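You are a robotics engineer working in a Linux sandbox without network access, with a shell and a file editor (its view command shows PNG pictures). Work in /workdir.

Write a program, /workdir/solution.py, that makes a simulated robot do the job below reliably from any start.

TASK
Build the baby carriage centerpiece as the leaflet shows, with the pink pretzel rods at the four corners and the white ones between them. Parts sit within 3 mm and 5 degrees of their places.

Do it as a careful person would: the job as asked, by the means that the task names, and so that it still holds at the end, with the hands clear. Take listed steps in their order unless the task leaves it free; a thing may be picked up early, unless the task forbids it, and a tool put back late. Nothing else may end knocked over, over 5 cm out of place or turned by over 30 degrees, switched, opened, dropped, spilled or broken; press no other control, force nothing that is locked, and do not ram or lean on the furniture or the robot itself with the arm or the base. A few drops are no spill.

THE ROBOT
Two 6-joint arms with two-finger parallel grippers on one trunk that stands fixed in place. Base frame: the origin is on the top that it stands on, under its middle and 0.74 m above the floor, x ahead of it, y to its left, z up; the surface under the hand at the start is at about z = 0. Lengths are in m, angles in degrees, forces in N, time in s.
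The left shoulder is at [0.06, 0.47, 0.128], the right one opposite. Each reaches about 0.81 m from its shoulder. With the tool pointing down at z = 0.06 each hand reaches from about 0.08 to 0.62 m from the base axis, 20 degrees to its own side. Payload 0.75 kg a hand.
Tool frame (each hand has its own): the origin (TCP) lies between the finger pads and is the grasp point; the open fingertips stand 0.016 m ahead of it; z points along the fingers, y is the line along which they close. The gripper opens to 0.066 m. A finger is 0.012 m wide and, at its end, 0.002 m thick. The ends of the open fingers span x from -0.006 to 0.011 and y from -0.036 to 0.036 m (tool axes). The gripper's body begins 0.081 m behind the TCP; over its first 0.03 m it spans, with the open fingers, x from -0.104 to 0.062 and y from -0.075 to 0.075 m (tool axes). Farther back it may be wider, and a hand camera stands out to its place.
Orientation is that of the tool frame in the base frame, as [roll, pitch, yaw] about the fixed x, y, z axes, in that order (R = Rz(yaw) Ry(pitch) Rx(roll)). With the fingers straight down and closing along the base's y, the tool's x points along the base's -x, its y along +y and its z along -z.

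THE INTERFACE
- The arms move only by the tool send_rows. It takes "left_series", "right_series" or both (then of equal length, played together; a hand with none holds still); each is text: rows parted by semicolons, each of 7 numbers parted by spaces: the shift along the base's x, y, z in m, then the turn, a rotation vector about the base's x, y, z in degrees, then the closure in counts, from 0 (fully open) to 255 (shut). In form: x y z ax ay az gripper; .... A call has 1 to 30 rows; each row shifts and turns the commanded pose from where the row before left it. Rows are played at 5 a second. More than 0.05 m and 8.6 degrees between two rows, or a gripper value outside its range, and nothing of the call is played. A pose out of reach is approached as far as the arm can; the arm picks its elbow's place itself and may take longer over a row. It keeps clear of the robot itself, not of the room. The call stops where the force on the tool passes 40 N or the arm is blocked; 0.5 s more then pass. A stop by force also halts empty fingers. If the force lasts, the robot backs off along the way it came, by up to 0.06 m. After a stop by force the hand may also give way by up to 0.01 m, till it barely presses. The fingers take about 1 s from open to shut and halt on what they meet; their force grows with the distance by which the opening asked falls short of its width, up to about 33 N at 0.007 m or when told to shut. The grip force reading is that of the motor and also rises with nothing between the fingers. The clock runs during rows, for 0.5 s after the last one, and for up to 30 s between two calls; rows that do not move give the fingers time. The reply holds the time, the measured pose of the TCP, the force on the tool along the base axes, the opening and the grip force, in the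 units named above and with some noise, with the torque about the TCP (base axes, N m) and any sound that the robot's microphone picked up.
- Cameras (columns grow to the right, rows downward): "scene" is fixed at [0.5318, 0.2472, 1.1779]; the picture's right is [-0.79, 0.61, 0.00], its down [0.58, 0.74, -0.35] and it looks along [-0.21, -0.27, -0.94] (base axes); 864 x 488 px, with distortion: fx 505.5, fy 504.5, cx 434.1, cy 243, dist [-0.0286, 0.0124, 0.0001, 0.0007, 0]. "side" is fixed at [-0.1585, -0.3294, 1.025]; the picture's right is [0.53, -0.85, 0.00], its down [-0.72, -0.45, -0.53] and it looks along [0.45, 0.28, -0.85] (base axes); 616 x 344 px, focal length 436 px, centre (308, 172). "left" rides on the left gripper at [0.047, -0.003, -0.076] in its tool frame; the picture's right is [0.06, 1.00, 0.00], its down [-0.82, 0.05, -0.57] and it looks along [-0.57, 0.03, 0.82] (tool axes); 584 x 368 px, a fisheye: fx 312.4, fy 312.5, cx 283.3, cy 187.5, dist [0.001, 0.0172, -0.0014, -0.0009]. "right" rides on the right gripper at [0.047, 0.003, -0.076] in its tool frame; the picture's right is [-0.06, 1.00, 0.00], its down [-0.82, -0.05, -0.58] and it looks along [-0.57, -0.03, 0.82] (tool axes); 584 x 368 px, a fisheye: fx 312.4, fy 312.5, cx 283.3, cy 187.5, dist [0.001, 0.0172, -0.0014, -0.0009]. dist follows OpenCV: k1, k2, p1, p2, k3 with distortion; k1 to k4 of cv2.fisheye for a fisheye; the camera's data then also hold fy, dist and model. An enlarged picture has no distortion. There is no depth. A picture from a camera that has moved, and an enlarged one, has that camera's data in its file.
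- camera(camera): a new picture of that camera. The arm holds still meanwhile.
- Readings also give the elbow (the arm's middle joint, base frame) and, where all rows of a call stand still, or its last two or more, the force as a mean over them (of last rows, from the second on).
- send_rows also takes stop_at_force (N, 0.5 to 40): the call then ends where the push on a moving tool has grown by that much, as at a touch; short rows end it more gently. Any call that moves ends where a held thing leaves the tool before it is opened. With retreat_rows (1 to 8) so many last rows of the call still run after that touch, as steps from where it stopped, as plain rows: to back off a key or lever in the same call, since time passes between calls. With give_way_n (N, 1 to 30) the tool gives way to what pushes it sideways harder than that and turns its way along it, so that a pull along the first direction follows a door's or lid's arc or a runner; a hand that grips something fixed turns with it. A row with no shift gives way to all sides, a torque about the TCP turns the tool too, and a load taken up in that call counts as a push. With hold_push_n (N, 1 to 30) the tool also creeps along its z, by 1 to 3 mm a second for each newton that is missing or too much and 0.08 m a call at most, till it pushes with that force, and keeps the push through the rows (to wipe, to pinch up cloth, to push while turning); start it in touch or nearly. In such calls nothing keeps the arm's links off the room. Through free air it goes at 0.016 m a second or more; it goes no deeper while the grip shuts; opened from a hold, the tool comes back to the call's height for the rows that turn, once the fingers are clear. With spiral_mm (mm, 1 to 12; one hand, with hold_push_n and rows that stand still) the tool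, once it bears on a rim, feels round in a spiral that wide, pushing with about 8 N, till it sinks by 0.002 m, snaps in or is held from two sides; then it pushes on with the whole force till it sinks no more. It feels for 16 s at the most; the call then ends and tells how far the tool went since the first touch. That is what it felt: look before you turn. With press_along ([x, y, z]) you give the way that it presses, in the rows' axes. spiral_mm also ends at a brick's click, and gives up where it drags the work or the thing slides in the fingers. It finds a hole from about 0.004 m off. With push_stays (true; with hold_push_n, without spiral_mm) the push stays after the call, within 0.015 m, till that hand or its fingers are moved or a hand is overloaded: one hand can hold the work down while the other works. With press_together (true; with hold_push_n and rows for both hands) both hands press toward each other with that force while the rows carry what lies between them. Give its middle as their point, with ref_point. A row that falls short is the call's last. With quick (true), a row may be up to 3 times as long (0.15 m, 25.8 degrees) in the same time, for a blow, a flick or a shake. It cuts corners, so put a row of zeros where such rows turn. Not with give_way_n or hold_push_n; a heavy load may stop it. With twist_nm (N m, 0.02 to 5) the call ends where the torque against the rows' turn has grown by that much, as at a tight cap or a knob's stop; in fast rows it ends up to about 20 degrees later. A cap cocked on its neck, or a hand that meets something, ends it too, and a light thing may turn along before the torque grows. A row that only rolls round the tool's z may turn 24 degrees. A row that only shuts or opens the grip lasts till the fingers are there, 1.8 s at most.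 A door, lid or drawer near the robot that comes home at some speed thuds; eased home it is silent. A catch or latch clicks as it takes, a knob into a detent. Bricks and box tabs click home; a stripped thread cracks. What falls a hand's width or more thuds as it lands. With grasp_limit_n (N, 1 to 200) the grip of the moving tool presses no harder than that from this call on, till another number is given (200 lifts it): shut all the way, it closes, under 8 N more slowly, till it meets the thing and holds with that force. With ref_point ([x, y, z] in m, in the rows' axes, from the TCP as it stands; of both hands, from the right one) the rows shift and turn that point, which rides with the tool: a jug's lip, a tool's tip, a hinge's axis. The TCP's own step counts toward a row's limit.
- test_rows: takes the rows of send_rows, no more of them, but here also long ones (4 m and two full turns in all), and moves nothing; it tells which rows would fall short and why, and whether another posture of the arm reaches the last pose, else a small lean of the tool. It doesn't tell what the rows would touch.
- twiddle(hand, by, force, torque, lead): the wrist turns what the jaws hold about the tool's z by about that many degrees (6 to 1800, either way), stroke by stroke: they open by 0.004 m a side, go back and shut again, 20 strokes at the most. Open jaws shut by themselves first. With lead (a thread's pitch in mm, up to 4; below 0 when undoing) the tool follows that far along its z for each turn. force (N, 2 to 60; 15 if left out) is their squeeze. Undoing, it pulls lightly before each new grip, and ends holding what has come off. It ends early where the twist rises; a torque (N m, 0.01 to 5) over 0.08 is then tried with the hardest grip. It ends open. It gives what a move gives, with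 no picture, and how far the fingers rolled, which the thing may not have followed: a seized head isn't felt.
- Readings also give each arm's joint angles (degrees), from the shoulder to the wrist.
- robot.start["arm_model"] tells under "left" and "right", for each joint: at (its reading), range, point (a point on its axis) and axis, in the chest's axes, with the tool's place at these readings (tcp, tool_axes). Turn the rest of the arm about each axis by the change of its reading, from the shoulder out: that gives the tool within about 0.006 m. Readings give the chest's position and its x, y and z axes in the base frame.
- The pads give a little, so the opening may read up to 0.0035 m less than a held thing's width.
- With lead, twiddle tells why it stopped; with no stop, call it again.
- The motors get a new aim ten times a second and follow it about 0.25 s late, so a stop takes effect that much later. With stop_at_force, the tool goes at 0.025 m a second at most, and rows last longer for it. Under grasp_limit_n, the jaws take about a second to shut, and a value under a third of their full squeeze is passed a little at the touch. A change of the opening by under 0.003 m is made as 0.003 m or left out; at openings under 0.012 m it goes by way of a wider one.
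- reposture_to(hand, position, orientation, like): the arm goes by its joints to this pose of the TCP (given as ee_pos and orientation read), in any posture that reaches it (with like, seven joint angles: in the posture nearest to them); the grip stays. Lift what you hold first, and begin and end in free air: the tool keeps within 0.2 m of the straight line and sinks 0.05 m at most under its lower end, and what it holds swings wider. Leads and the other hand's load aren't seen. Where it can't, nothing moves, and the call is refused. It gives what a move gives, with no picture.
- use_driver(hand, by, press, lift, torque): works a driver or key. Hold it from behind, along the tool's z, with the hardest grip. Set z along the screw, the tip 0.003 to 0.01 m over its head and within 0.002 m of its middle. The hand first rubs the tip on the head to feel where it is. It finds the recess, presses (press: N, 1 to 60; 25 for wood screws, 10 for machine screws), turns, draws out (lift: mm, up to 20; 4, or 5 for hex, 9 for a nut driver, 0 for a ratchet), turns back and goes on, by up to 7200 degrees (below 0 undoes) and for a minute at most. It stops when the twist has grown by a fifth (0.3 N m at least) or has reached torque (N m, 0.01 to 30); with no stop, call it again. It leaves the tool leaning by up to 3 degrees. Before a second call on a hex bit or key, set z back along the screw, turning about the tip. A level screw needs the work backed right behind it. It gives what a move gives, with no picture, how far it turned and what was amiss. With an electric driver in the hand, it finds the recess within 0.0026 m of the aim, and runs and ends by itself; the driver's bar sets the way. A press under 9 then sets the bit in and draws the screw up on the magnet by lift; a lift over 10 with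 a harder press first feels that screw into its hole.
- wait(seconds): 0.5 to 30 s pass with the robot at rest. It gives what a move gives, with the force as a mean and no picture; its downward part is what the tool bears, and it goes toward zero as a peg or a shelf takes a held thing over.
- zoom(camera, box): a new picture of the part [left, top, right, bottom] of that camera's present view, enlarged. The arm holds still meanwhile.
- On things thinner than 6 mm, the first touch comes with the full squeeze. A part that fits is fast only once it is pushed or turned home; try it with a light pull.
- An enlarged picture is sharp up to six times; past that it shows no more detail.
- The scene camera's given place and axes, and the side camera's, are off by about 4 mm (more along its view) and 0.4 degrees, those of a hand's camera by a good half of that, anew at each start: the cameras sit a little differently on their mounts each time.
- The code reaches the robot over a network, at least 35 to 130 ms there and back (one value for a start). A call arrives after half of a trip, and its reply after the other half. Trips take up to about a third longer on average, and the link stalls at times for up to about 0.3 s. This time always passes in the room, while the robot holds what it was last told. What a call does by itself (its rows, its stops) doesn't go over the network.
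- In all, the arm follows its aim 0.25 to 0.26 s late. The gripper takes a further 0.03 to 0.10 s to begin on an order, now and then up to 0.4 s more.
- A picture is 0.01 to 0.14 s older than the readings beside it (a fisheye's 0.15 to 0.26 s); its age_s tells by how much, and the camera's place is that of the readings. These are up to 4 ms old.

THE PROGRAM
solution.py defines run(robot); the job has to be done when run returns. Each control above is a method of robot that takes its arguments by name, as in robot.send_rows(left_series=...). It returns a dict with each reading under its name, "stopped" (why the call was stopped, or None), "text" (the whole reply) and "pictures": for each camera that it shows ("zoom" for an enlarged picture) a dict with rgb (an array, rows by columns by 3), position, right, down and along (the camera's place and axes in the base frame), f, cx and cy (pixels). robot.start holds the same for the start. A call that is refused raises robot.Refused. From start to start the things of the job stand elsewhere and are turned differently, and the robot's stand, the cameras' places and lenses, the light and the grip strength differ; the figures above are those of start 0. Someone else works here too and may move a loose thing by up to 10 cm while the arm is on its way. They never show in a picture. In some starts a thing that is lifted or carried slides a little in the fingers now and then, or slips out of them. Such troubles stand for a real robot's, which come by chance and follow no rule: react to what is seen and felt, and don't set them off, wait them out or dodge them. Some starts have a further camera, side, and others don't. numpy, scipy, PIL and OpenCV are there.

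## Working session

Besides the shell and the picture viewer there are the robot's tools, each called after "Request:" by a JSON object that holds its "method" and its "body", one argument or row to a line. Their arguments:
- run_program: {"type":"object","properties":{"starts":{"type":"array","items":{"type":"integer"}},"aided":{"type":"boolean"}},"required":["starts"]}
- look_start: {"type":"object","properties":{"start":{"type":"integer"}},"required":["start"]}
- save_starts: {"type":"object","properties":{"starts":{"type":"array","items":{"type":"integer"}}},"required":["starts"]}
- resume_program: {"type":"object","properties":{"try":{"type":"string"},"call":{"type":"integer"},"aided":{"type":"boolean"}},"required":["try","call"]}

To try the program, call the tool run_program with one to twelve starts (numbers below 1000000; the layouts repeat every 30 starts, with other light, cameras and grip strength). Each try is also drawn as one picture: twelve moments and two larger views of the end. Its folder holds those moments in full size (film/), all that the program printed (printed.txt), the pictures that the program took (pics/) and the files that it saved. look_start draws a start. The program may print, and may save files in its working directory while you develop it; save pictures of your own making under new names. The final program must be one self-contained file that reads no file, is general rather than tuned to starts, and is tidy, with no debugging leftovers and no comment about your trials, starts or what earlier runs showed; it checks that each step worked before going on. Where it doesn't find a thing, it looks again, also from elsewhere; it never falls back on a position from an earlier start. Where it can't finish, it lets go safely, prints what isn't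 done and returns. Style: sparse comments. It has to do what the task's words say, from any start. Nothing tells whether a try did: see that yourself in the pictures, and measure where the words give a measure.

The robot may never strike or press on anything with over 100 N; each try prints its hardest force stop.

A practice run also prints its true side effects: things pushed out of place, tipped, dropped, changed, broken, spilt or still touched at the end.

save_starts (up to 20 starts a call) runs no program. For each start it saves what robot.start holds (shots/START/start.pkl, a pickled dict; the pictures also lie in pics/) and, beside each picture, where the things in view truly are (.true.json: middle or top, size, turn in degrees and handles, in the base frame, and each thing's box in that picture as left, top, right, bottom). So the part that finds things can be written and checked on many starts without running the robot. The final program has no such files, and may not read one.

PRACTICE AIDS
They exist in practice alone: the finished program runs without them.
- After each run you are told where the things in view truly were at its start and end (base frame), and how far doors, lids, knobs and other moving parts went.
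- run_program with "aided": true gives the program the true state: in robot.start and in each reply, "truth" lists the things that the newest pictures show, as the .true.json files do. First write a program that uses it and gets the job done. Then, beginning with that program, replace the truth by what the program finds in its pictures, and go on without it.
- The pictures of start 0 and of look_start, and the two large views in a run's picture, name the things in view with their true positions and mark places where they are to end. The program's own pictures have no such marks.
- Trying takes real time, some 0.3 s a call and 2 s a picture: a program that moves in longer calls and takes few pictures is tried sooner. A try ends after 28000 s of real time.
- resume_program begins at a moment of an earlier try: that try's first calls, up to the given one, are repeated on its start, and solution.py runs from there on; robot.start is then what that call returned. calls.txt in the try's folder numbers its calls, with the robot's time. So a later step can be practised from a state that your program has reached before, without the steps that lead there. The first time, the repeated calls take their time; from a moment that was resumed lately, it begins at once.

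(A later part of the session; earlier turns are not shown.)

```bash
cd /workdir && ls && wc -l src/*.py && ls runs | tail -20
```

```text
build.sh
calib.py
dev.py
finalize.py
mont.py
pics
plt.py
py
restore.py
runs
rv.py
shots
solution.py
src
start0
state.py
sub.py
tmp
   151 src/a_base.py
   360 src/b_vision.py
   312 src/c_parts.py
    86 src/d_search.py
   134 src/e_belief.py
   187 src/f_arm.py
   179 src/g_plan.py
   396 src/h_world.py
   665 src/i_job.py
    16 src/j_run.py
  2486 total
020_start61
020_start64
020_start66
020_start67
020_start68
020_start69
020_start74
020_start79
021_start60
021_start62
021_start63
021_start65
021_start70
021_start71
021_start72
021_start73
021_start75
021_start76
021_start77
021_start78
```

```bash
cd /workdir && cat src/h_world.py
```

```text
# ---------------------------------------------------------------- looking

ON_TABLE = spread(8, 8, 0.1, 0.03, 0.03, 5)
PER_PICTURE = spread(1.5, 1.5, 1.5, 0.01, 0.01, 0.01)
PARKED = np.array([0, -50, 115, 0, 105, 0]) * DEG


class World:
    """The robot, the things around it and what is known of their poses."""

    def __init__(self, robot):
        self.robot, self.belief, self.things, self.templates = robot, Belief(), [], {}
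        self.arms = {side: Arm(robot, self.belief, side) for side in SHOULDER}
        self.cameras = {side: arm.camera for side, arm in self.arms.items()}
        self.lenses = {name: View(pic) for name, pic in robot.start['pictures'].items()}
        self.fixed = [name for name in ('scene', 'side') if name in self.lenses]
        for name in self.fixed:
            stand = Frame(self.belief, None, self.lenses[name].T, spread(4, 4, 7, 0.4, 0.4, 0.4))
            self.cameras[name] = Frame(self.belief, stand, np.eye(4), PER_PICTURE)
        self.kitchen = self.add(UNSEEN_KITCHEN, None, np.eye(4), spread(0, 40, 0, 0, 0, 0))

    def other(self, arm):
        return next(a for a in self.arms.values() if a is not arm)

    def add(self, kind, parent, local, cov):
        self.things.append(Thing(self.belief, kind, parent, local, cov))
        return self.things[-1]

    def all_of(self, *kinds):
        return [t for t in self.things if t.kind in kinds]

    def masks(self, arm, q=None):
        frames = chain(arm.side, arm.joints if q is None else q)
        links = Shape()
        for a, b, r in ((1, 2, 0.06), (2, 4, 0.042)):
            links.tube(frames[a][:3, 3], frames[b][:3, 3], r, ROBOT, weight=0)
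        return [(hand_mask(arm.width), frames[-1]), (links, np.eye(4))]

    def scenery(self, but=()):
        return ([(t.kind.shape, t.T) for t in self.things if t not in but]
                + [m for arm in self.arms.values() for m in self.masks(arm)])

    def hand(self, arm, width=None):
        balls = hand_balls(arm.width if width is None else width)
        return np.r_[balls, carried(arm.held.kind, arm.held.local)] if arm.held else balls

    def room(self, arm, but=(), alone=False):
        other = self.other(arm)
        balls = arm_balls(other.side, other.joints, self.hand(other)) + (0, 0, 0, 0.02)
        return Room([(t.kind, t.T) for t in self.things if t not in but and t is not arm.held], None if alone else balls)

    def try_travel(self, arm, goal):
        """Takes an arm to a posture if there is a free way; returns whether there was."""
        router, path = Router(arm.side, self.hand(arm), self.room(arm)), []
        corners = router.route(arm.joints, goal)
        if corners is None:
            return False
        for a, b in zip(corners, corners[1:]):
            tight = min(router.free(a), router.free(b)) < 0.018
            line = joint_line(arm.side, a, b, 0.025 if tight else 0.04 if arm.held else 0.05)
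            path += line[:-1] + [0.3 * line[-2 % len(line)] + 0.7 * b, b]
        if arm.follow(path):
            raise Failed(f'the {arm.side} arm was stopped on its way')
        return True

    def travel(self, arm, goal):
        if not self.try_travel(arm, goal):
            self.park(self.other(arm))
            if not self.try_travel(arm, goal):
                raise Failed(f'there is no free way for the {arm.side} arm')

    def park(self, arm):
        return np.abs(arm.joints - PARKED).max() < 6 * DEG or self.try_travel(arm, PARKED + arm.offset * (0, 0, 0, 1, 1, 1))

    def park_both(self):
        return all([self.park(arm) for arm in 2 * list(self.arms.values())][2:])

    def in_sight(self, name, things):
        """The points on some things' edges that a camera should see now; None if there are hardly any."""
        lens = self.lenses[name]
        lens.T = self.cameras[name].T
        points = np.concatenate([apply(t.T, Edges(t.kind.shape, t.T, lens, self.scenery([t]), 6).P) for t in things])
        return points if len(points) > 5 else None

    def picture(self, name, points=None, margin=0.0):
        """A whole picture, or one enlarged to the given points."""
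        lens, camera = self.lenses[name], self.cameras[name]
        if name in self.fixed:
            # What the hands have measured never quite agrees with a far camera.
            camera.reset(camera.parent, np.eye(4), PER_PICTURE)
        lens.T = camera.T
        if points is None:
            reply = self.robot.camera(camera=name)
            view = View(reply['pictures'][name])
        else:
            uv = np.clip(lens.pixels(points), 0, lens.size)
            middle = (uv.min(0) + uv.max(0)) / 2
            size = np.ptp(uv, axis=0) + 2 * margin * lens.f / np.linalg.norm(points.mean(0) - lens.T[:3, 3])
            shape = np.ones(2) if name in self.arms else lens.size / lens.size[0]
            size = shape * np.clip((size / shape).max(), lens.size[0] / 6, (lens.size / shape).min())
            corner = np.clip(middle - size / 2, 0, lens.size - size)
            reply = self.robot.zoom(camera=name, box=np.r_[corner, corner + size].astype(int).tolist())
            view = View(reply['pictures']['zoom'])
        for side, arm in self.arms.items():
            if side == name:
                arm.note(ik(name, view.T @ inv(arm.mount), arm.q))
            elif side + '_ee_pos' in reply:
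                arm.read(reply)
        view.name, view.T = name, camera.T
        return view

    def model(self, thing, with_load):
        """A thing's shape, with or without what stands on it, and all that may hide it."""
        load = [t for t in self.things if t is not thing and t.rides_on(thing)] if with_load else []
        shape = Shape().add(thing.kind.shape) if load else thing.kind.shape
        for t in load:
            shape.add(t.kind.shape, inv(thing.T) @ t.T, 0.6)
        return shape, self.scenery([thing] + load)

    def see(self, view, thing, with_load=False, least=0.45):
        """Fits a thing near where it is believed to be and takes the result in; None if it is hardly in view, else its support."""
        camera, (shape, others) = self.cameras[view.name], self.model(thing, with_load)
        view.T, T = camera.T, thing.T
        cov = 2 * self.belief.doubt(camera, thing) + spread(0.3, 0.3, 0.3, 0.15, 0.15, 0.15)
        e = Edges(shape, T, view, others, step=12)
        if len(e.P) < 4:
            return None
        blur = e.blur(cov)
        starts = [T] + [S for _, S in (shift_search(shape, T, view, min(blur * 1.2, 150), others, 3) if blur > 12 else [])]
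        reach = min(blur, max(12, blur * 0.4)) * np.median(e.depth) / view.f
        fit = max((Fit(shape, start, [view], cov, others, reach, T) for start in starts), key=lambda f: f.support * f.count ** 0.2)
        trace('fit', view, thing, fit, shape, others, blur)
        if fit.count >= 10 and fit.support >= least:
            self.belief.observe(camera, thing, fit.info, fit.pull)
            return fit.support
        return 0.0 if fit.count >= 40 else None

    def rethink(self, views, thing, with_load=False, guesses=None, within=1.5 * MM):
        """Searches all the views together for a thing that may have moved unnoticed; returns whether it had."""
        (shape, others), T, play = self.model(thing, with_load), thing.T, thing.play()
        starts = [(S, within) for S in guesses or ()]
        draws = np.random.default_rng(0).multivariate_normal(np.zeros(6), play, 10)
        for view in views:
            view.T = self.cameras[view.name].T
            e = Edges(shape, T, view, others, step=12)
            if len(e.P) > 8 and not guesses:
                pixels = np.clip(e.blur(play) * 0.6, 12, 100)
                found = cheapest([(-score, S) for d in np.r_[[np.zeros(6)], draws, -draws]
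                                  for score, S in shift_search(shape, T @ twist(d), view, pixels, others)], 3)
                starts += [(S, reach) for _, S in found for reach in mm(2, 5)[:len(views)]]
        cov = 2 * self.belief.doubt(self.cameras[views[0].name], thing) + spread(0.3, 0.3, 0.3, 0.15, 0.15, 0.15)
        here = Fit(shape, T, views, cov, others, 1 * MM)
        fits = [Fit(shape, S, views, cov + play, others, reach, S if guesses else T) for S, reach in starts]
        best = max([f for f in fits if f.count > max(0.6 * here.count, 30)], key=lambda f: f.support, default=here)
        trace('rethink', thing.kind.name, len(views), here.support, best.support, untwist(inv(T) @ best.T) / np.r_[[MM] * 3, [DEG] * 3])
        if best.support < max(0.52, here.support + (0.1 if len(views) > 1 else 0.18)):
            return False
        trace('JUMPED')
        thing.local = thing.local @ inv(T) @ best.T
        thing.loosen(0.1 * play)
        return any([self.see(view, thing, with_load) for view in views])

    def slipped(self, views, thing):
        """Searches for a held thing that has slid and swung between the pads; returns whether it had."""
        pad = thing.parent.T @ pose(PAD)
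        down = unit(pad[2, :3] * (-1, 0, -1))
        guesses = [pad @ turn(EY, swung * DEG) @ pose(slid * MM * down) @ inv(pad) @ thing.T
                   for slid in range(0, 40, 9) for swung in range(-36, 37, 12)]
        return any(self.rethink([view], thing, guesses=guesses, within=5 * MM) for view in views[::-1])

    def find(self, view, thing, with_load=False, least=0.45):
        """Like see, but searches more widely where the fit is poor."""
        support = self.see(view, thing, with_load, least)
        return 1.0 if support is not None and support < 0.6 and self.rethink([view], thing, with_load) else support

    def calibrate_mount(self, arm):
        view = self.lenses[arm.side]
        view.T = arm.camera.T
        shape, cov = finger_outline(arm.width), 2 * self.belief.doubt(arm.camera, arm)
        fit = max((Fit(shape, T, [view], cov, (), 3 * MM, arm.T) for _, T in shift_search(shape, arm.T, view, 24, (), 4)),
                  key=lambda f: f.support)
        if fit.support > 0.4:
            self.belief.observe(arm.camera, arm, fit.info, fit.pull)

    def whole(self, kind):
        """A thing's shape with all that stands on it."""
        shape = Shape().add(kind.shape)
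        known = self.all_of(kind) if kind in (CHASSIS, *STOCK) else []
        for base in known:
            for t in self.things:
                if t is not base and t.rides_on(base):
                    shape.add(t.kind.shape, inv(base.T) @ t.T)
        for part, T in () if known else STOCK.get(kind, ()):
            shape.add(part.shape, T)
        return shape

    def locate(self, kind, ground, rests, but=(), was=None):
        """Searches for a kind of thing on the table and checks the likely places in enlarged pictures."""
        shape, name, likely = self.whole(kind), ground.view.name, []
        drift = self.cameras[name].T @ inv(ground.eye)
        for rest in rests:
            template = Template(Shape().add(shape, rest))
            likely += [(score, drift @ T @ rest, rest) for score, T in ground.search(template, 8)]
        known = [t for t in self.things if t not in but and t.kind not in FIXTURES]
        room, middles = Room([(t.kind, t.T) for t in known if not t.parent]), [apply(t.T, t.kind.middle) for t in known]

        def vacant(T, rest):
            middle = apply(T, kind.middle)
            foot = np.r_[middle[:2], 0.01 if kind.at_rest(rest) else middle[2], 0]
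            return room.clearance(foot[None], table=False) > -0.009 and all(np.linalg.norm(middle - m) > 0.02 for m in middles)

        likely = [c for c in sorted(likely, key=lambda c: -c[0]) if vacant(*c[1:])]
        others, best = self.scenery(but), (0.0, None)
        for _ in range(4):
            if not likely or best[0] > 0.62:
                break
            view = self.picture(name, apply(likely[0][1], shape.corners()), 0.025)
            here = [np.linalg.norm(apply(c[1], kind.middle) - apply(likely[0][1], kind.middle)) < 0.04 for c in likely]
            for _, T, rest in [c for c, near in zip(likely, here) if near][:4]:
                lean = 0.6 if kind.at_rest(rest) else 6
                cov = moved_cov(spread(4, 4, 5, lean, lean, 4), pose(kind.middle, rest[:3, :3].T) if lean > 1 else inv(rest))
                fit = Fit(shape, T, [view], cov, others, 5 * MM)
                fit = Fit(shape, fit.T, [view], cov, others, 2.5 * MM)
                trace('locate', view, kind, fit, shape, others, 0)
                merit = fit.support - (0 if was is None else 0.02 * gap(was, fit.T)[1])
                if fit.count > 25 and merit > best[0]:
                    best = merit, (fit, rest, view)
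            likely = [c for c, near in zip(likely, here) if not near]
        return best

    def settle_on_table(self, thing, fit, rest, view):
        """Takes in a fresh fit of a thing, and that it lies on the table."""
        thing.rest, thing.seat, thing.home = rest, None, False
        thing.reset(None, fit.T, np.eye(6) * 0.02 ** 2)
        self.belief.observe(self.cameras[view.name], thing, fit.info, np.zeros(6))
        level = thing.T @ inv(rest)
        miss = untwist(inv(thing.T) @ flat(level[0, 3], level[1, 3], yaw_of(level)) @ rest)
        loose = 0.1 if thing.steady else 2.0 if thing.kind.at_rest(rest) else 8.0
        info = np.linalg.inv(moved_cov(spread(1e3, 1e3, loose, loose, loose, 1e3), inv(rest)))
        self.belief.observe(None, thing, info, info @ miss)

    def outlooks(self, low, high):
        """Pictures of a patch of the table: from the fixed cameras, then from the hands at several places."""
        self.park_both()
        for name in self.fixed:
            yield Ground(self.picture(name), low, high)
        xs, ys = (np.linspace(a, b, 2 * int((b - a) / 0.35) + 3)[1::2] for a, b in zip(low, high))
        for focus in [np.array([x, y, 0]) for x in xs for y in ys]:
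            for arm in sorted(self.arms.values(), key=lambda a: np.linalg.norm(SHOULDER[a.side] - focus)):
                if not arm.held and self.go_look(arm, focus[None], (0.36, 0.44), 65):
                    yield Ground(self.picture(arm.side), np.maximum(low, focus[:2] - 0.25), np.minimum(high, focus[:2] + 0.25))
                    self.park(arm)
                    break

    def go_look(self, arm, keys, distances, height, room=None, scenery=None, taste=lambda out: 0):
        """Takes a hand camera to where it sees the key points, best from about the given height in degrees."""
        room, focus = room or self.room(arm), keys.mean(0)
        scenery = scenery or [(t.kind.shape, t.T) for t in self.things]
        options = list(viewpoints(arm.side, arm.mount, focus, distances))
        here = apply(inv(arm.camera.T), focus)
        if unit(here) @ unit((0, -0.3, 1)) > 0.95 and 0.85 * min(distances) < np.linalg.norm(here) < 1.15 * max(distances):
            options.append((-2.0, arm.joints, arm.camera.T[:3, 3]))
        if not options:
            return False
        eyes = np.array([eye for _, _, eye in options])
        hidden = np.mean([cast_all(scenery, key, unit(eyes - key))[0] < np.linalg.norm(eyes - key, axis=1) for key in keys], 0)
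        scores = [0.25 * cost + 4 * h + 0.15 * np.abs(q - arm.joints).sum() + taste(unit(eye - focus))
                  + ((np.arcsin(unit(eye - focus)[2]) / DEG - height) / 25) ** 2 for (cost, q, eye), h in zip(options, hidden)]
        hand, tried, arm.closure = self.hand(arm, OPEN), 0, 0
        for k in np.argsort(scores):
            q = options[k][1]
            if room.clearance(arm_balls(arm.side, q, hand)) > 0.025:
                trace('vantage', arm.side, options[k][2] - focus, 'hidden', float(hidden[k]), 'score', float(scores[k]))
                tried += 1
                if options[k][0] < 0 or self.try_travel(arm, q):
                    return True
                if tried > 3:
                    break
        return False

    def glances(self, thing, standing=True, targets=None):
        """Enlarged pictures of a thing, or of some things on it: from the cameras as they stand, then from new places."""
        def outline():
            return np.concatenate([apply(t.T, t.kind.points) for t in targets])

        targets = targets or [thing]
        shown = {name: len(points) for name in self.cameras if standing and (points := self.in_sight(name, targets)) is not None}
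        for name in sorted(shown, key=lambda n: -shown[n]):
            yield self.picture(name, outline(), 0.035)
        middle = (outline().min(0) + outline().max(0)) / 2
        keys, used = (middle + outline()[::len(outline()) // 6]) / 2, []
        for arm in 2 * sorted(self.arms.values(), key=lambda a: np.linalg.norm(SHOULDER[a.side] - middle)):
            scenery = [(t.kind.shape, t.T) for t in self.things if t not in targets] + self.masks(self.other(arm))
            if not arm.held and self.go_look(arm, keys, (0.2, 0.26, 0.32), 45, None, scenery,
                                             lambda out: 6 * sum(max(out @ u - 0.7, 0) for u in used)):
                used.append(unit(arm.camera.T[:3, 3] - middle))
                yield self.picture(arm.side, outline(), 0.035)

    def confirm(self, thing):
        thing.loosen(thing.play())
        return any(self.see(view, thing.root, True) and self.see(view, thing, least=0.53) for view in self.glances(thing))

    def redness(self, view, rod):
        view.T = self.cameras[view.name].T
        eye = view.T[:3, 3]
        spots = apply(rod.T, np.random.default_rng(0).uniform((-3, -3, 55), (3, 3, 125), (400, 3)) * MM)
        rays, uv = unit(spots - eye), view.pixels(spots)
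        bare = cast_all(self.scenery([rod]), eye, rays)[0] > np.linalg.norm(spots - eye, axis=1)
        rgb = sample(view.rgb, uv)[bare & view.inside(uv)] + 8.0
        rgb = rgb[rgb.max(1) < 258]
        return np.median(np.log(rgb[:, 0] / rgb[:, 1])) if len(rgb) > 50 else np.nan

    def sort_rods(self):
        """Tells the four pink rods from the four white ones by how they compare within each picture."""
        rods, rack, votes = self.all_of(WHITE_ROD), self.all_of(ROD_RACK)[0], np.zeros(8)
        for view in self.glances(rack, targets=rods):
            if not self.find(view, rack, True):
                continue
            red = np.array([self.redness(view, rod) for rod in rods])
            trace('redness', view.name, red)
            if np.isfinite(red).sum() > 4:
                low, high = np.nanmin(red), np.nanmax(red)
                votes += np.nan_to_num((red - (low + high) / 2) / max(high - low, 0.2))
            if np.ptp(np.sort(votes)[3:5]) > 1:
                break
        trace('votes', votes)
        if np.ptp(np.sort(votes)[3:5]) < 0.4:
            raise Missing(rack)
        for k in np.argsort(votes)[4:]:
            rods[k].kind = PINK_ROD

    def survey_kitchen(self, view):
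        """Measures how the table, and with it the wall and the counter, stand to the robot."""
        (shape, others), camera = self.model(self.kitchen, False), self.cameras[view.name]
        view.T = camera.T
        fits = [Fit(shape, shift(y=y), [view], spread(0.1, 5, 7, 0.4, 0.4, 0.4), others, 8 * MM) for y in np.arange(-0.035, 0.07, 0.01)]
        best = max(fits, key=lambda f: f.support * f.count ** 0.2)
        trace('kitchen', view.name, best.T[1, 3] / MM, best.support, best.count, np.array([f.support for f in fits]))
        if best.support > 0.65 and best.count > 40:
            self.kitchen.kind, self.kitchen.local = KITCHEN, shift(y=best.T[1, 3])
            self.belief.observe(camera, self.kitchen, np.diag([0, (4 * MM) ** -2, 0, 0, 0, 0]), np.zeros(6))

    def survey(self):
        missing = [CHASSIS, PANEL_RACK, ROD_RACK, DECK, LEAFLET, HOOD, HANDLE]
        for count, ground in enumerate(self.outlooks((0, -0.62), (0.78, 0.55))):
            for kind in list(missing):
                support, found = self.locate(kind, ground, kind.rests)
                trace('survey', ground.view.name, kind.name, round(support, 2))
                if support < (0.55 if count + 1 < len(self.fixed) else 0.47):
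                    continue
                thing = self.add(kind, None, found[0].T, ON_TABLE)
                for part, T in STOCK.get(kind, ()):
                    self.add(part, thing, T, spread(0.6, 0.6, 0.3, 2, 2, 1))
                self.settle_on_table(thing, *found)
                missing.remove(kind)
            if self.kitchen.kind is UNSEEN_KITCHEN and ground.view.name in self.fixed:
                self.survey_kitchen(ground.view)
            if not missing:
                return
        raise Failed('not found: ' + ', '.join(kind.name for kind in missing))

    def perches(self, thing):
        """Poses in which a thing that fell may have come to lie: leaning on something, or on top of it."""
        kind = thing.kind
        leaning = [turn(axis, a * DEG) @ kind.rests[0] for axis in (EX, -EX, EY, -EY)[:1 if kind is WHEEL else 4] for a in (15, 32, 50, 70, 88)]
        tops = {round(t.T[2, 3] + t.kind.boxes[0, 2, 1], 3) for t in self.all_of(CHASSIS, DECK, *STOCK) if gap(t.T, thing.T)[0] < 0.25}
        return ([shift(z=-Shape().add(kind.shape, R).corners()[:, 2].min()) @ R for R in leaning]
                + [shift(z=z) @ kind.rests[0] for z in tops])

    def refind(self, thing):
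        """Finds a thing that was moved on the table, or fell."""
        load, was = [t for t in self.things if t.rides_on(thing)], thing.T
        middle = apply(was, thing.kind.middle)[:2]
        for reach in (0.16, 0.34):
            for ground in self.outlooks(np.maximum(middle - reach, (-0.05, -0.62)), np.minimum(middle + reach, (0.75, 0.62))):
                support, found = self.locate(thing.kind, ground, thing.kind.rests, load, was)
                if support < 0.55 and thing.kind not in (CHASSIS, *STOCK):
                    support, found = max((support, found), self.locate(thing.kind, ground, self.perches(thing), load), key=lambda f: f[0])
                trace('refind', ground.view.name, thing.kind.name, round(support, 2))
                if support > 0.47:
                    self.settle_on_table(thing, *found)
                    trace('moved by', untwist(inv(was) @ thing.T) / np.r_[[MM] * 3, [DEG] * 3])
                    return
        raise Failed(f'the {thing.kind.name} cannot be found')

    def census(self):
        """Checks with the fixed cameras that nothing on the table was moved."""
        for thing in [t for t in self.things if not t.parent and t.kind not in FIXTURES]:
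            views = (self.picture(name, apply(thing.T, self.whole(thing.kind).corners()), 0.02)
                     for name in self.fixed if self.in_sight(name, [thing]) is not None)
            seen = []
            if not any(seen.append(self.find(view, thing, True)) or seen[-1] for view in views) and 0 in seen:
                trace('census', thing.kind.name, seen)
                raise Missing(thing)
```

```bash
cd /workdir && sed -n 1,330p src/i_job.py
```

```text
# ---------------------------------------------------------------- choosing grasps and places

STATION = flat(0.24, 0.0, 45 * DEG)
BACK = shift(z=-0.05)
HOPELESS = 12


def stance(side, poses, width, room):
    """The cost of a few tool poses, for their postures and their room."""
    postures = [ik(side, T) for T in poses]
    cost = max(map(posture_cost, postures))
    if cost > 6:
        return np.inf
    hand = hand_balls(min(width, OPEN))
    least = min(room.clearance(arm_balls(side, q, hand), 0.01) for q in postures)
    return np.inf if least < -0.002 else cost + (max(0.007 - least, 0) / 0.004) ** 2


def differ(A, B):
    """Whether a plan made for one pose no longer serves for the other."""
    distance, angle = gap(A, B)
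    return distance > 0.015 or angle > 10 * DEG


class Plan:
    """A way to take a thing to a seat; placed is the thing's final pose on the seat's base."""

    def __init__(self, cost, arm, thing, grasp, seat, base, placed):
        self.cost, self.arm, self.thing, self.grasp, self.seat, self.base, self.placed = cost, arm, thing, grasp, seat, base, placed
        self.watched_from, self.pecks = [], 0

    def goal(self, height, aside=0.0):
        """The tool pose that holds the thing so far out of its seat."""
        return self.base.T @ pose(self.seat.way * height + aside) @ self.placed @ inv(self.thing.local)

    def misfit(self, aside=0.0):
        """How far the thing's highest tip is out of the seat, and how far any is aside."""
        tips = self.thing.kind.tips
        d = apply(inv(self.base.T) @ self.thing.T, tips) - apply(self.placed, tips) - aside
        return (d @ self.seat.way).max(), np.linalg.norm(np.cross(d, self.seat.way), axis=1).max()


class Planner(World):
    def __init__(self, robot):
        super().__init__(robot)
        self.chance, self.unchecked, self.balks, self.shoves = np.random.default_rng(0), [], [], 0

    @property
    def chassis(self):
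        return self.all_of(CHASSIS)[0]

    @property
    def carriage(self):
        return [t for t in self.things if t.rides_on(self.chassis)]

    def free(self, seats):
        return [s for s in seats if not any(t.seat is s and t.home for t in self.things)]

    def loose(self, kind):
        """The parts of a kind to choose from: one that is in a hand or out of true comes first."""
        things = [t for t in self.all_of(kind) if not t.home]
        return [t for t in things if isinstance(t.parent, Arm)] or [t for t in things if t.seat][:1] or things

    def way_out(self, thing):
        return thing.parent.T[:3, :3] @ thing.seat.way * (thing.seat.stroke + 0.016) if thing.seat else 0.04 * EZ

    def pick_cost(self, arm, thing, grasp, T, room):
        if np.linalg.norm(T[:3, 3] - SHOULDER[arm.side]) > 0.8:
            return np.inf
        T = T @ grasp.T
        return 0.6 * stance(arm.side, [T, T @ BACK, pose(self.way_out(thing)) @ T], grasp.opening, room)

    def picks(self, things, but=()):
        """Each way to take one of the things: its cost, the arm, the thing and the grasp."""
        kind, found = things[0].kind, []
        if isinstance(arm := things[0].parent, Arm):
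            return [(0.0, arm, arm.held, Grasp(inv(arm.held.local), arm.width + 0.001, 0))]
        for grasps in (kind.grasps, kind.spare):
            for thing, arm in [(t, a) for t in things for a in self.arms.values() if not a.held]:
                room = self.room(arm, [thing, *but], alone=True)
                found += [(g.cost + 1.5 * thing.shunned.count(g) + self.pick_cost(arm, thing, g, thing.T, room), arm, thing, g)
                          for g in grasps]
            if any(cost < 2 for cost, *_ in found):
                break
        return cheapest(found, None)

    def plan(self, picks, seats, moved=np.eye(4), earlier=()):
        """The cheapest plan with one of the picks, were the carriage moved by the given transform and the earlier steps done."""
        best, known, things = None, {}, {thing for _, _, thing, _ in picks}
        room = Room([(t.kind, moved @ t.T if t.rides_on(self.chassis) else t.T) for t in self.things if t not in things]
                    + [(kind, moved @ self.all_of(s.base)[0].T @ s.T) for kind, filled in earlier for s in filled])
        for cost, arm, thing, grasp in picks:
            if best and cost > best.cost:
                break
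            for seat in [s for s in seats if all(t is thing or t.seat is not s for t in self.things)]:
                base = self.all_of(seat.base)[0]
                B = moved @ base.T
                balked = 2.5 * sum(a is arm and s is seat and not differ(was, B) for a, s, was in self.balks)
                near, far = (pose(B[:3, :3] @ seat.way * (seat.stroke + h)) for h in (0.018, seat.headroom))
                for turned in thing.kind.turns + ([turn(EZ, np.pi)] if thing.kind is DECK else []):
                    T = B @ seat.T @ turned @ grasp.T
                    key = arm.side, (T.round(3) + 0.0).tobytes()
                    if key not in known:
                        known[key] = balked + stance(arm.side, [T, T @ BACK, near @ T], grasp.width + 0.009, room)
                        if seat.headroom and known[key] < np.inf:
                            known[key] += 0.25 * stance(arm.side, [far @ T], grasp.width, room)
                    total = cost + known[key] + (thing.kind is DECK and gap(B @ turned, STATION)[1] > np.pi / 2)
                    if total < (best.cost if best else np.inf):
                        best = Plan(total, arm, thing, grasp, seat, base, seat.T @ turned)
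        return best

    def touch_up(self, picks):
        """A plan for a part that is in its seat but out of true, unless it had better be drawn out first."""
        thing = picks[0][2]
        if not thing.seat or thing.setbacks % 3 == 0:
            return None
        room, T = Room([(t.kind, t.T) for t in self.things if t is not thing]), thing.parent.T @ thing.placed
        for cost, arm, grasp in cheapest((cost + stance(arm.side, [T @ g.T, T @ g.T @ BACK], g.width + 0.009, room), arm, g)
                                         for cost, arm, _, g in picks):
            plan = Plan(cost, arm, thing, grasp, thing.seat, thing.parent, thing.placed)
            out, aside = plan.misfit()
            trace('touch up', thing.kind.name, float(cost), out / MM, aside / MM)
            return plan if cost < 10 and out < thing.seat.stroke - 0.004 and aside < 3 * MM else None

    def spots(self, thing, rest):
        """Poses for a thing on free parts of the table, the roomiest first."""
        room, chosen = Room([(t.kind, t.T) for t in self.things if t is not thing]), []
        places = [(room.clearance(np.array([[x, y, 0.015, 0]]), 0.14, False), x, y)
                  for x in np.arange(0.1, 0.47, 0.02) for y in np.arange(-0.44, 0.45, 0.02)]
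        for free, x, y in sorted(places, reverse=True):
            if free > 0.04 and all(np.hypot(x - u, y - v) > 0.055 for u, v in chosen):
                chosen.append((x, y))
        poses = [flat(x, y, yaw) @ pose(-apply(rest, thing.kind.middle) * (1, 1, 0)) @ rest
                 for x, y in chosen for yaw in np.arange(0, 360, 30) * DEG]
        return [T for T in poses if room.clearance(carried(thing.kind, T), table=False) > 0.015]

    def detour(self, thing, seats):
        """The cost, the arm, the grasp and a spot for laying a thing down where it is handier for its seat."""
        holds = self.picks([thing])[:8]
        onward = [self.plan([(g.cost, arm, thing, g)], seats) for arm in self.arms.values() for g in thing.kind.from_above]
        onward = cheapest([(p.cost, p.arm, thing, p.grasp) for p in onward if p], 16)
        room, found = Room([(t.kind, t.T) for t in self.things if t is not thing]), []
        for T in self.spots(thing, thing.kind.rests[0]):
            first = cheapest((0.3 * cost + self.pick_cost(arm, thing, g, T, room), arm, g) for cost, arm, _, g in holds)
            for there, arm, grasp in first:
                far = 2 * gap(thing.T, T)[0] + 0.1 * gap(thing.T, T)[1]
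                found += [(there + far + cost + self.pick_cost(a, thing, g, T, room), arm, grasp, T) for cost, a, _, g in onward]
        return cheapest(found)

    def stations(self):
        """Poses of the carriage with room to turn, the handiest for both arms first."""
        room = Room([(t.kind, t.T) for t in self.things if t not in self.carriage and not isinstance(t.parent, Arm)])
        spots = []
        for x in np.arange(0.18, 0.4, 0.01):
            for y in np.arange(-0.12, 0.13, 0.01):
                free = room.clearance(np.array([[x, y, 0.02, 0.107]]), table=False)
                spots.append((np.hypot(x - STATION[0, 3], 2 * (y - STATION[1, 3])) + 6 * max(0.012 - free, 0), x, y))
        chosen = []
        for cost, x, y in sorted(spots):
            if all(np.hypot(x - u, y - v) > 0.035 for _, u, v in chosen) and len(chosen) < 10:
                chosen.append((cost, x, y))
        poses = [(cost + abs(a) * 0.0015, flat(x, y, yaw_of(STATION) + a * DEG + half)) for cost, x, y in chosen
                 for a in (0, 18, -18, 36, -36) for half in (0, np.pi)]
        return [T for _, T in sorted(poses, key=lambda p: p[0] + 0.005 * gap(p[1], self.chassis.T)[1])]

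    def tracks(self, goal):
        """Free ways on the table from the carriage's pose to another."""
        carriage, start = self.carriage, self.chassis.T
        room = Room([(t.kind, t.T) for t in self.things if t not in carriage and not isinstance(t.parent, Arm)])
        body = np.concatenate([carried(t.kind, inv(start) @ t.T) for t in carriage])
        need = min(0.006, room.clearance(np.c_[apply(start, body[:, :3]), body[:, 3]], table=False) - 0.001)
        way, short = goal[:2, 3] - start[:2, 3], wrap(yaw_of(goal) - yaw_of(start))
        s = np.linspace(0, 1, int((np.linalg.norm(way) + 0.1 * abs(short)) / 0.007) + 3)
        early, late = np.clip(2 * s, 0, 1), np.clip(2 * s - 1, 0, 1)
        for angle in (short, short - np.sign(short) * 2 * np.pi)[:2 if abs(short) > 2.4 else 1]:
            for gone, turned in ((s, s), (early, late), (late, early)):
                track = [flat(*(start[:2, 3] + g * way), yaw_of(start) + t * angle) for g, t in zip(gone, turned)]
                if all(room.clearance(np.c_[apply(T, body[:, :3]), body[:, 3]], table=False) > need for T in track):
                    yield track

    def shove_plan(self, goal):
        """An arm, a part of the carriage, a grasp and a track by which to slide the carriage to a pose."""
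        chassis, carriage = self.chassis, self.carriage
        handles = [t for t in carriage if t is chassis or t.home and t.kind in (LONG_PANEL, DECK, HOOD)]
        outside = Room([(t.kind, t.T) for t in self.things if t not in carriage and not isinstance(t.parent, Arm)])
        for track in self.tracks(goal):
            best = (np.inf,)
            for arm in [a for a in self.arms.values() if not a.held]:
                for thing in handles:
                    room = self.room(arm, [thing], alone=True)
                    for grasp in thing.kind.grasps:
                        held = inv(chassis.T) @ thing.T @ grasp.T
                        postures = [ik(arm.side, T @ held) for T in track]
                        cost = 2 * grasp.cost + thing.shunned.count(grasp) + max(map(posture_cost, postures))
                        if cost < best[0] and np.abs(np.diff(postures, axis=0)).max() < 1:
                            cost += stance(arm.side, [track[0] @ held, track[0] @ held @ BACK], grasp.opening, room)
                            cost += stance(arm.side, [T @ held for T in track[::3]] + [goal @ held @ BACK], grasp.opening, outside)
                            if cost < best[0]:
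                                best = cost, arm, thing, grasp, track
            if best[0] < 8:
                return best[1:]

    def prospects(self, kind, seats, earlier):
        """A function that tells what each seat would cost, beyond the easiest pick, were the carriage at another pose."""
        things = self.loose(kind)
        thing, picks = things[0], self.picks(things, self.carriage)
        if thing.seat:
            seats, picks = [thing.seat], cheapest([(g.cost, arm, thing, g) for arm in self.arms.values() for g in kind.grasps], None)
        ease, _, thing, _ = picks[0] if picks else (0, None, thing, None)
        picks = [p for p in picks if p[2] is thing][:None if thing.seat else 80]

        def costs(T):
            moved, left = T @ inv(self.chassis.T), picks
            if not thing.seat and not isinstance(thing.parent, Arm) and gap(T, thing.T)[0] < 0.4:
                room = Room([(t.kind, moved @ t.T) for t in self.carriage])
                left = [(max(cost, g.cost + self.pick_cost(arm, thing, g, thing.T, room)), arm, thing, g) for cost, arm, _, g in picks]
            for cost, arm, _, _ in cheapest(left if not thing.parent else []):
                left = left + [(cost + 2.5 + g.cost, arm, thing, g) for g in kind.from_above]
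            plans = [self.plan(cheapest(left, None), [seat], moved, earlier) for seat in seats]
            found = sorted(min(p.cost - ease, HOPELESS) if p else HOPELESS for p in plans)
            return found[:len(things)]
        return costs

    def better_station(self, steps, urgent):
        """A shove to where the arms best reach the parts and free seats of these steps, if one is called for."""
        prospects = [self.prospects(*step, steps[:k]) for k, step in enumerate(steps)]

        def costs(T):
            found = [prospect(T) for prospect in prospects]
            return sum(found, found[0] if steps[0][0] is WHEEL else [])

        now, options, wheels = costs(self.chassis.T), [], sum(bool(t.seat) for t in self.all_of(WHEEL))
        if max(now) < 1.7:
            return None
        for T in self.stations()[:70]:
            if urgent and prospects[0](T)[0] > now[0] - 1:
                continue
            # Wheels creep along their axles while the carriage slides.
            there, jolts = costs(T), wheels * (0.25 + np.dot(gap(T, self.chassis.T), (3, 0.2)))
            if urgent or sum(there) + jolts < sum(now) - 1.5:
                options.append((sum(there) + jolts + 0.02 * len(options), T))
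                if max(there) < 1.2 and wheels < 4 and self.shove_plan(T):
                    break
        for _, T in cheapest(options, None):
            if shove := self.shove_plan(T):
                trace('shove', T[:2, 3], yaw_of(T) / DEG, shove[0].side, shove[1].kind.name, np.array(now), np.array(costs(T)))
                return shove


# ---------------------------------------------------------------- handling the parts

class Builder(Planner):
    def go(self, arm, T):
        q = ik(arm.side, T)
        if q is None:
            raise Failed(f'a pose is out of the {arm.side} arm\'s reach')
        self.travel(arm, q)

    def make_way(self, arm, T, margin=0.035):
        """Parks the other arm if it is near this one's work."""
        other = self.other(arm)
        balls = Room([], arm_balls(other.side, other.joints, self.hand(other)))
        postures = [q for q in (ik(arm.side, T), ik(arm.side, T @ BACK)) if q is not None]
        if any(balls.clearance(arm_balls(arm.side, q, self.hand(arm)), 0.06, False) < margin for q in postures):
            self.park(other)

    def close_in(self, arm, thing, grasp):
        """Steers the open fingers round a thing and shuts them."""
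        root, was = thing.root, thing.T
        thing.shunned.append(grasp)
        self.make_way(arm, was @ grasp.T)
        arm.set_opening(grasp.opening)
        self.go(arm, shift(z=0.02) @ was @ grasp.T @ BACK)
        least = 0.33 if thing.setbacks else 0.45
        if self.find(self.picture(arm.side), root, True, least) == 0:
            if not self.find(self.picture(arm.side, apply(root.T, root.kind.points), 0.02), root, True, least):
                raise Missing(root)
        try:
            for back in (0.045, 0.022):
                if differ(was, thing.T):
                    raise Failed(f'the {thing.kind.name} lies differently than was thought')
                arm.settle(thing.T @ grasp.T @ shift(z=-back), 2 * MM)
                view = self.picture(arm.side, self.in_sight(arm.side, [thing]), 0.035)
                if root is not thing:
                    self.see(view, root, True, least)
                seen = self.find(view, thing, False, least)
                trace('close in', thing.kind.name, seen, untwist(inv(thing.T @ grasp.T) @ arm.T) / np.r_[[MM] * 3, [DEG] * 3])
                if seen == 0:
                    raise Missing(thing)
            arm.settle(thing.T @ grasp.T @ shift(z=-0.012), 1 * MM)
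            arm.settle(thing.T @ grasp.T, 1.2 * MM)
        except Failed:
            left = 0.05 + (inv(was @ grasp.T) @ arm.T)[2, 3]
            if left > 0.01:
                arm.glide(arm.T @ shift(z=-left))
            raise
        width = arm.shut(thing.kind.squeeze)
        trace('gripped', thing.kind.name, width / MM, untwist(inv(thing.T @ grasp.T) @ arm.T) / np.r_[[MM] * 3, [DEG] * 3])
        if not max(grasp.width - 0.005, 0.0012) < width < grasp.width + 0.004:
            self.let_go(arm, grasp.opening, arm.T)
            raise Missing(thing)
        thing.shunned.remove(grasp)

    def let_go(self, arm, opening, centred):
        arm.held = None
        arm.open(opening)
        aside = (inv(arm.T) @ centred)[1, 3]
        if abs(aside) > 1.2 * MM:
            arm.glide(arm.T @ shift(y=aside), free=False)
        arm.glide(centred @ BACK, step=0.008, free=False)

    def grip(self, arm, thing, grasp):
        self.close_in(arm, thing, grasp)
        if thing.parent:
            thing.root.loosen(spread(1, 1, 0, 0, 0, 0.5))
        local = twist(untwist(inv(arm.T) @ thing.T @ grasp.T) * (1, 0, 1, 0, 1, 0)) @ inv(grasp.T)
        thing.origin, thing.seat, arm.held = (thing.parent, thing.local, thing.seat), None, thing
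        thing.reset(arm, local, moved_cov(spread(1.2, 0.25, 1.2, 0.8, 2, 0.8), inv(local)))

    def take(self, arm, thing, grasp):
        away = self.way_out(thing)
        self.grip(arm, thing, grasp)
        arm.glide(pose(away) @ arm.T, step=0.006, free=False)
        trace('lifted', arm.width / MM)

    def lay_down(self, arm, T):
        thing = arm.held
        self.make_way(arm, T @ inv(thing.local))
```

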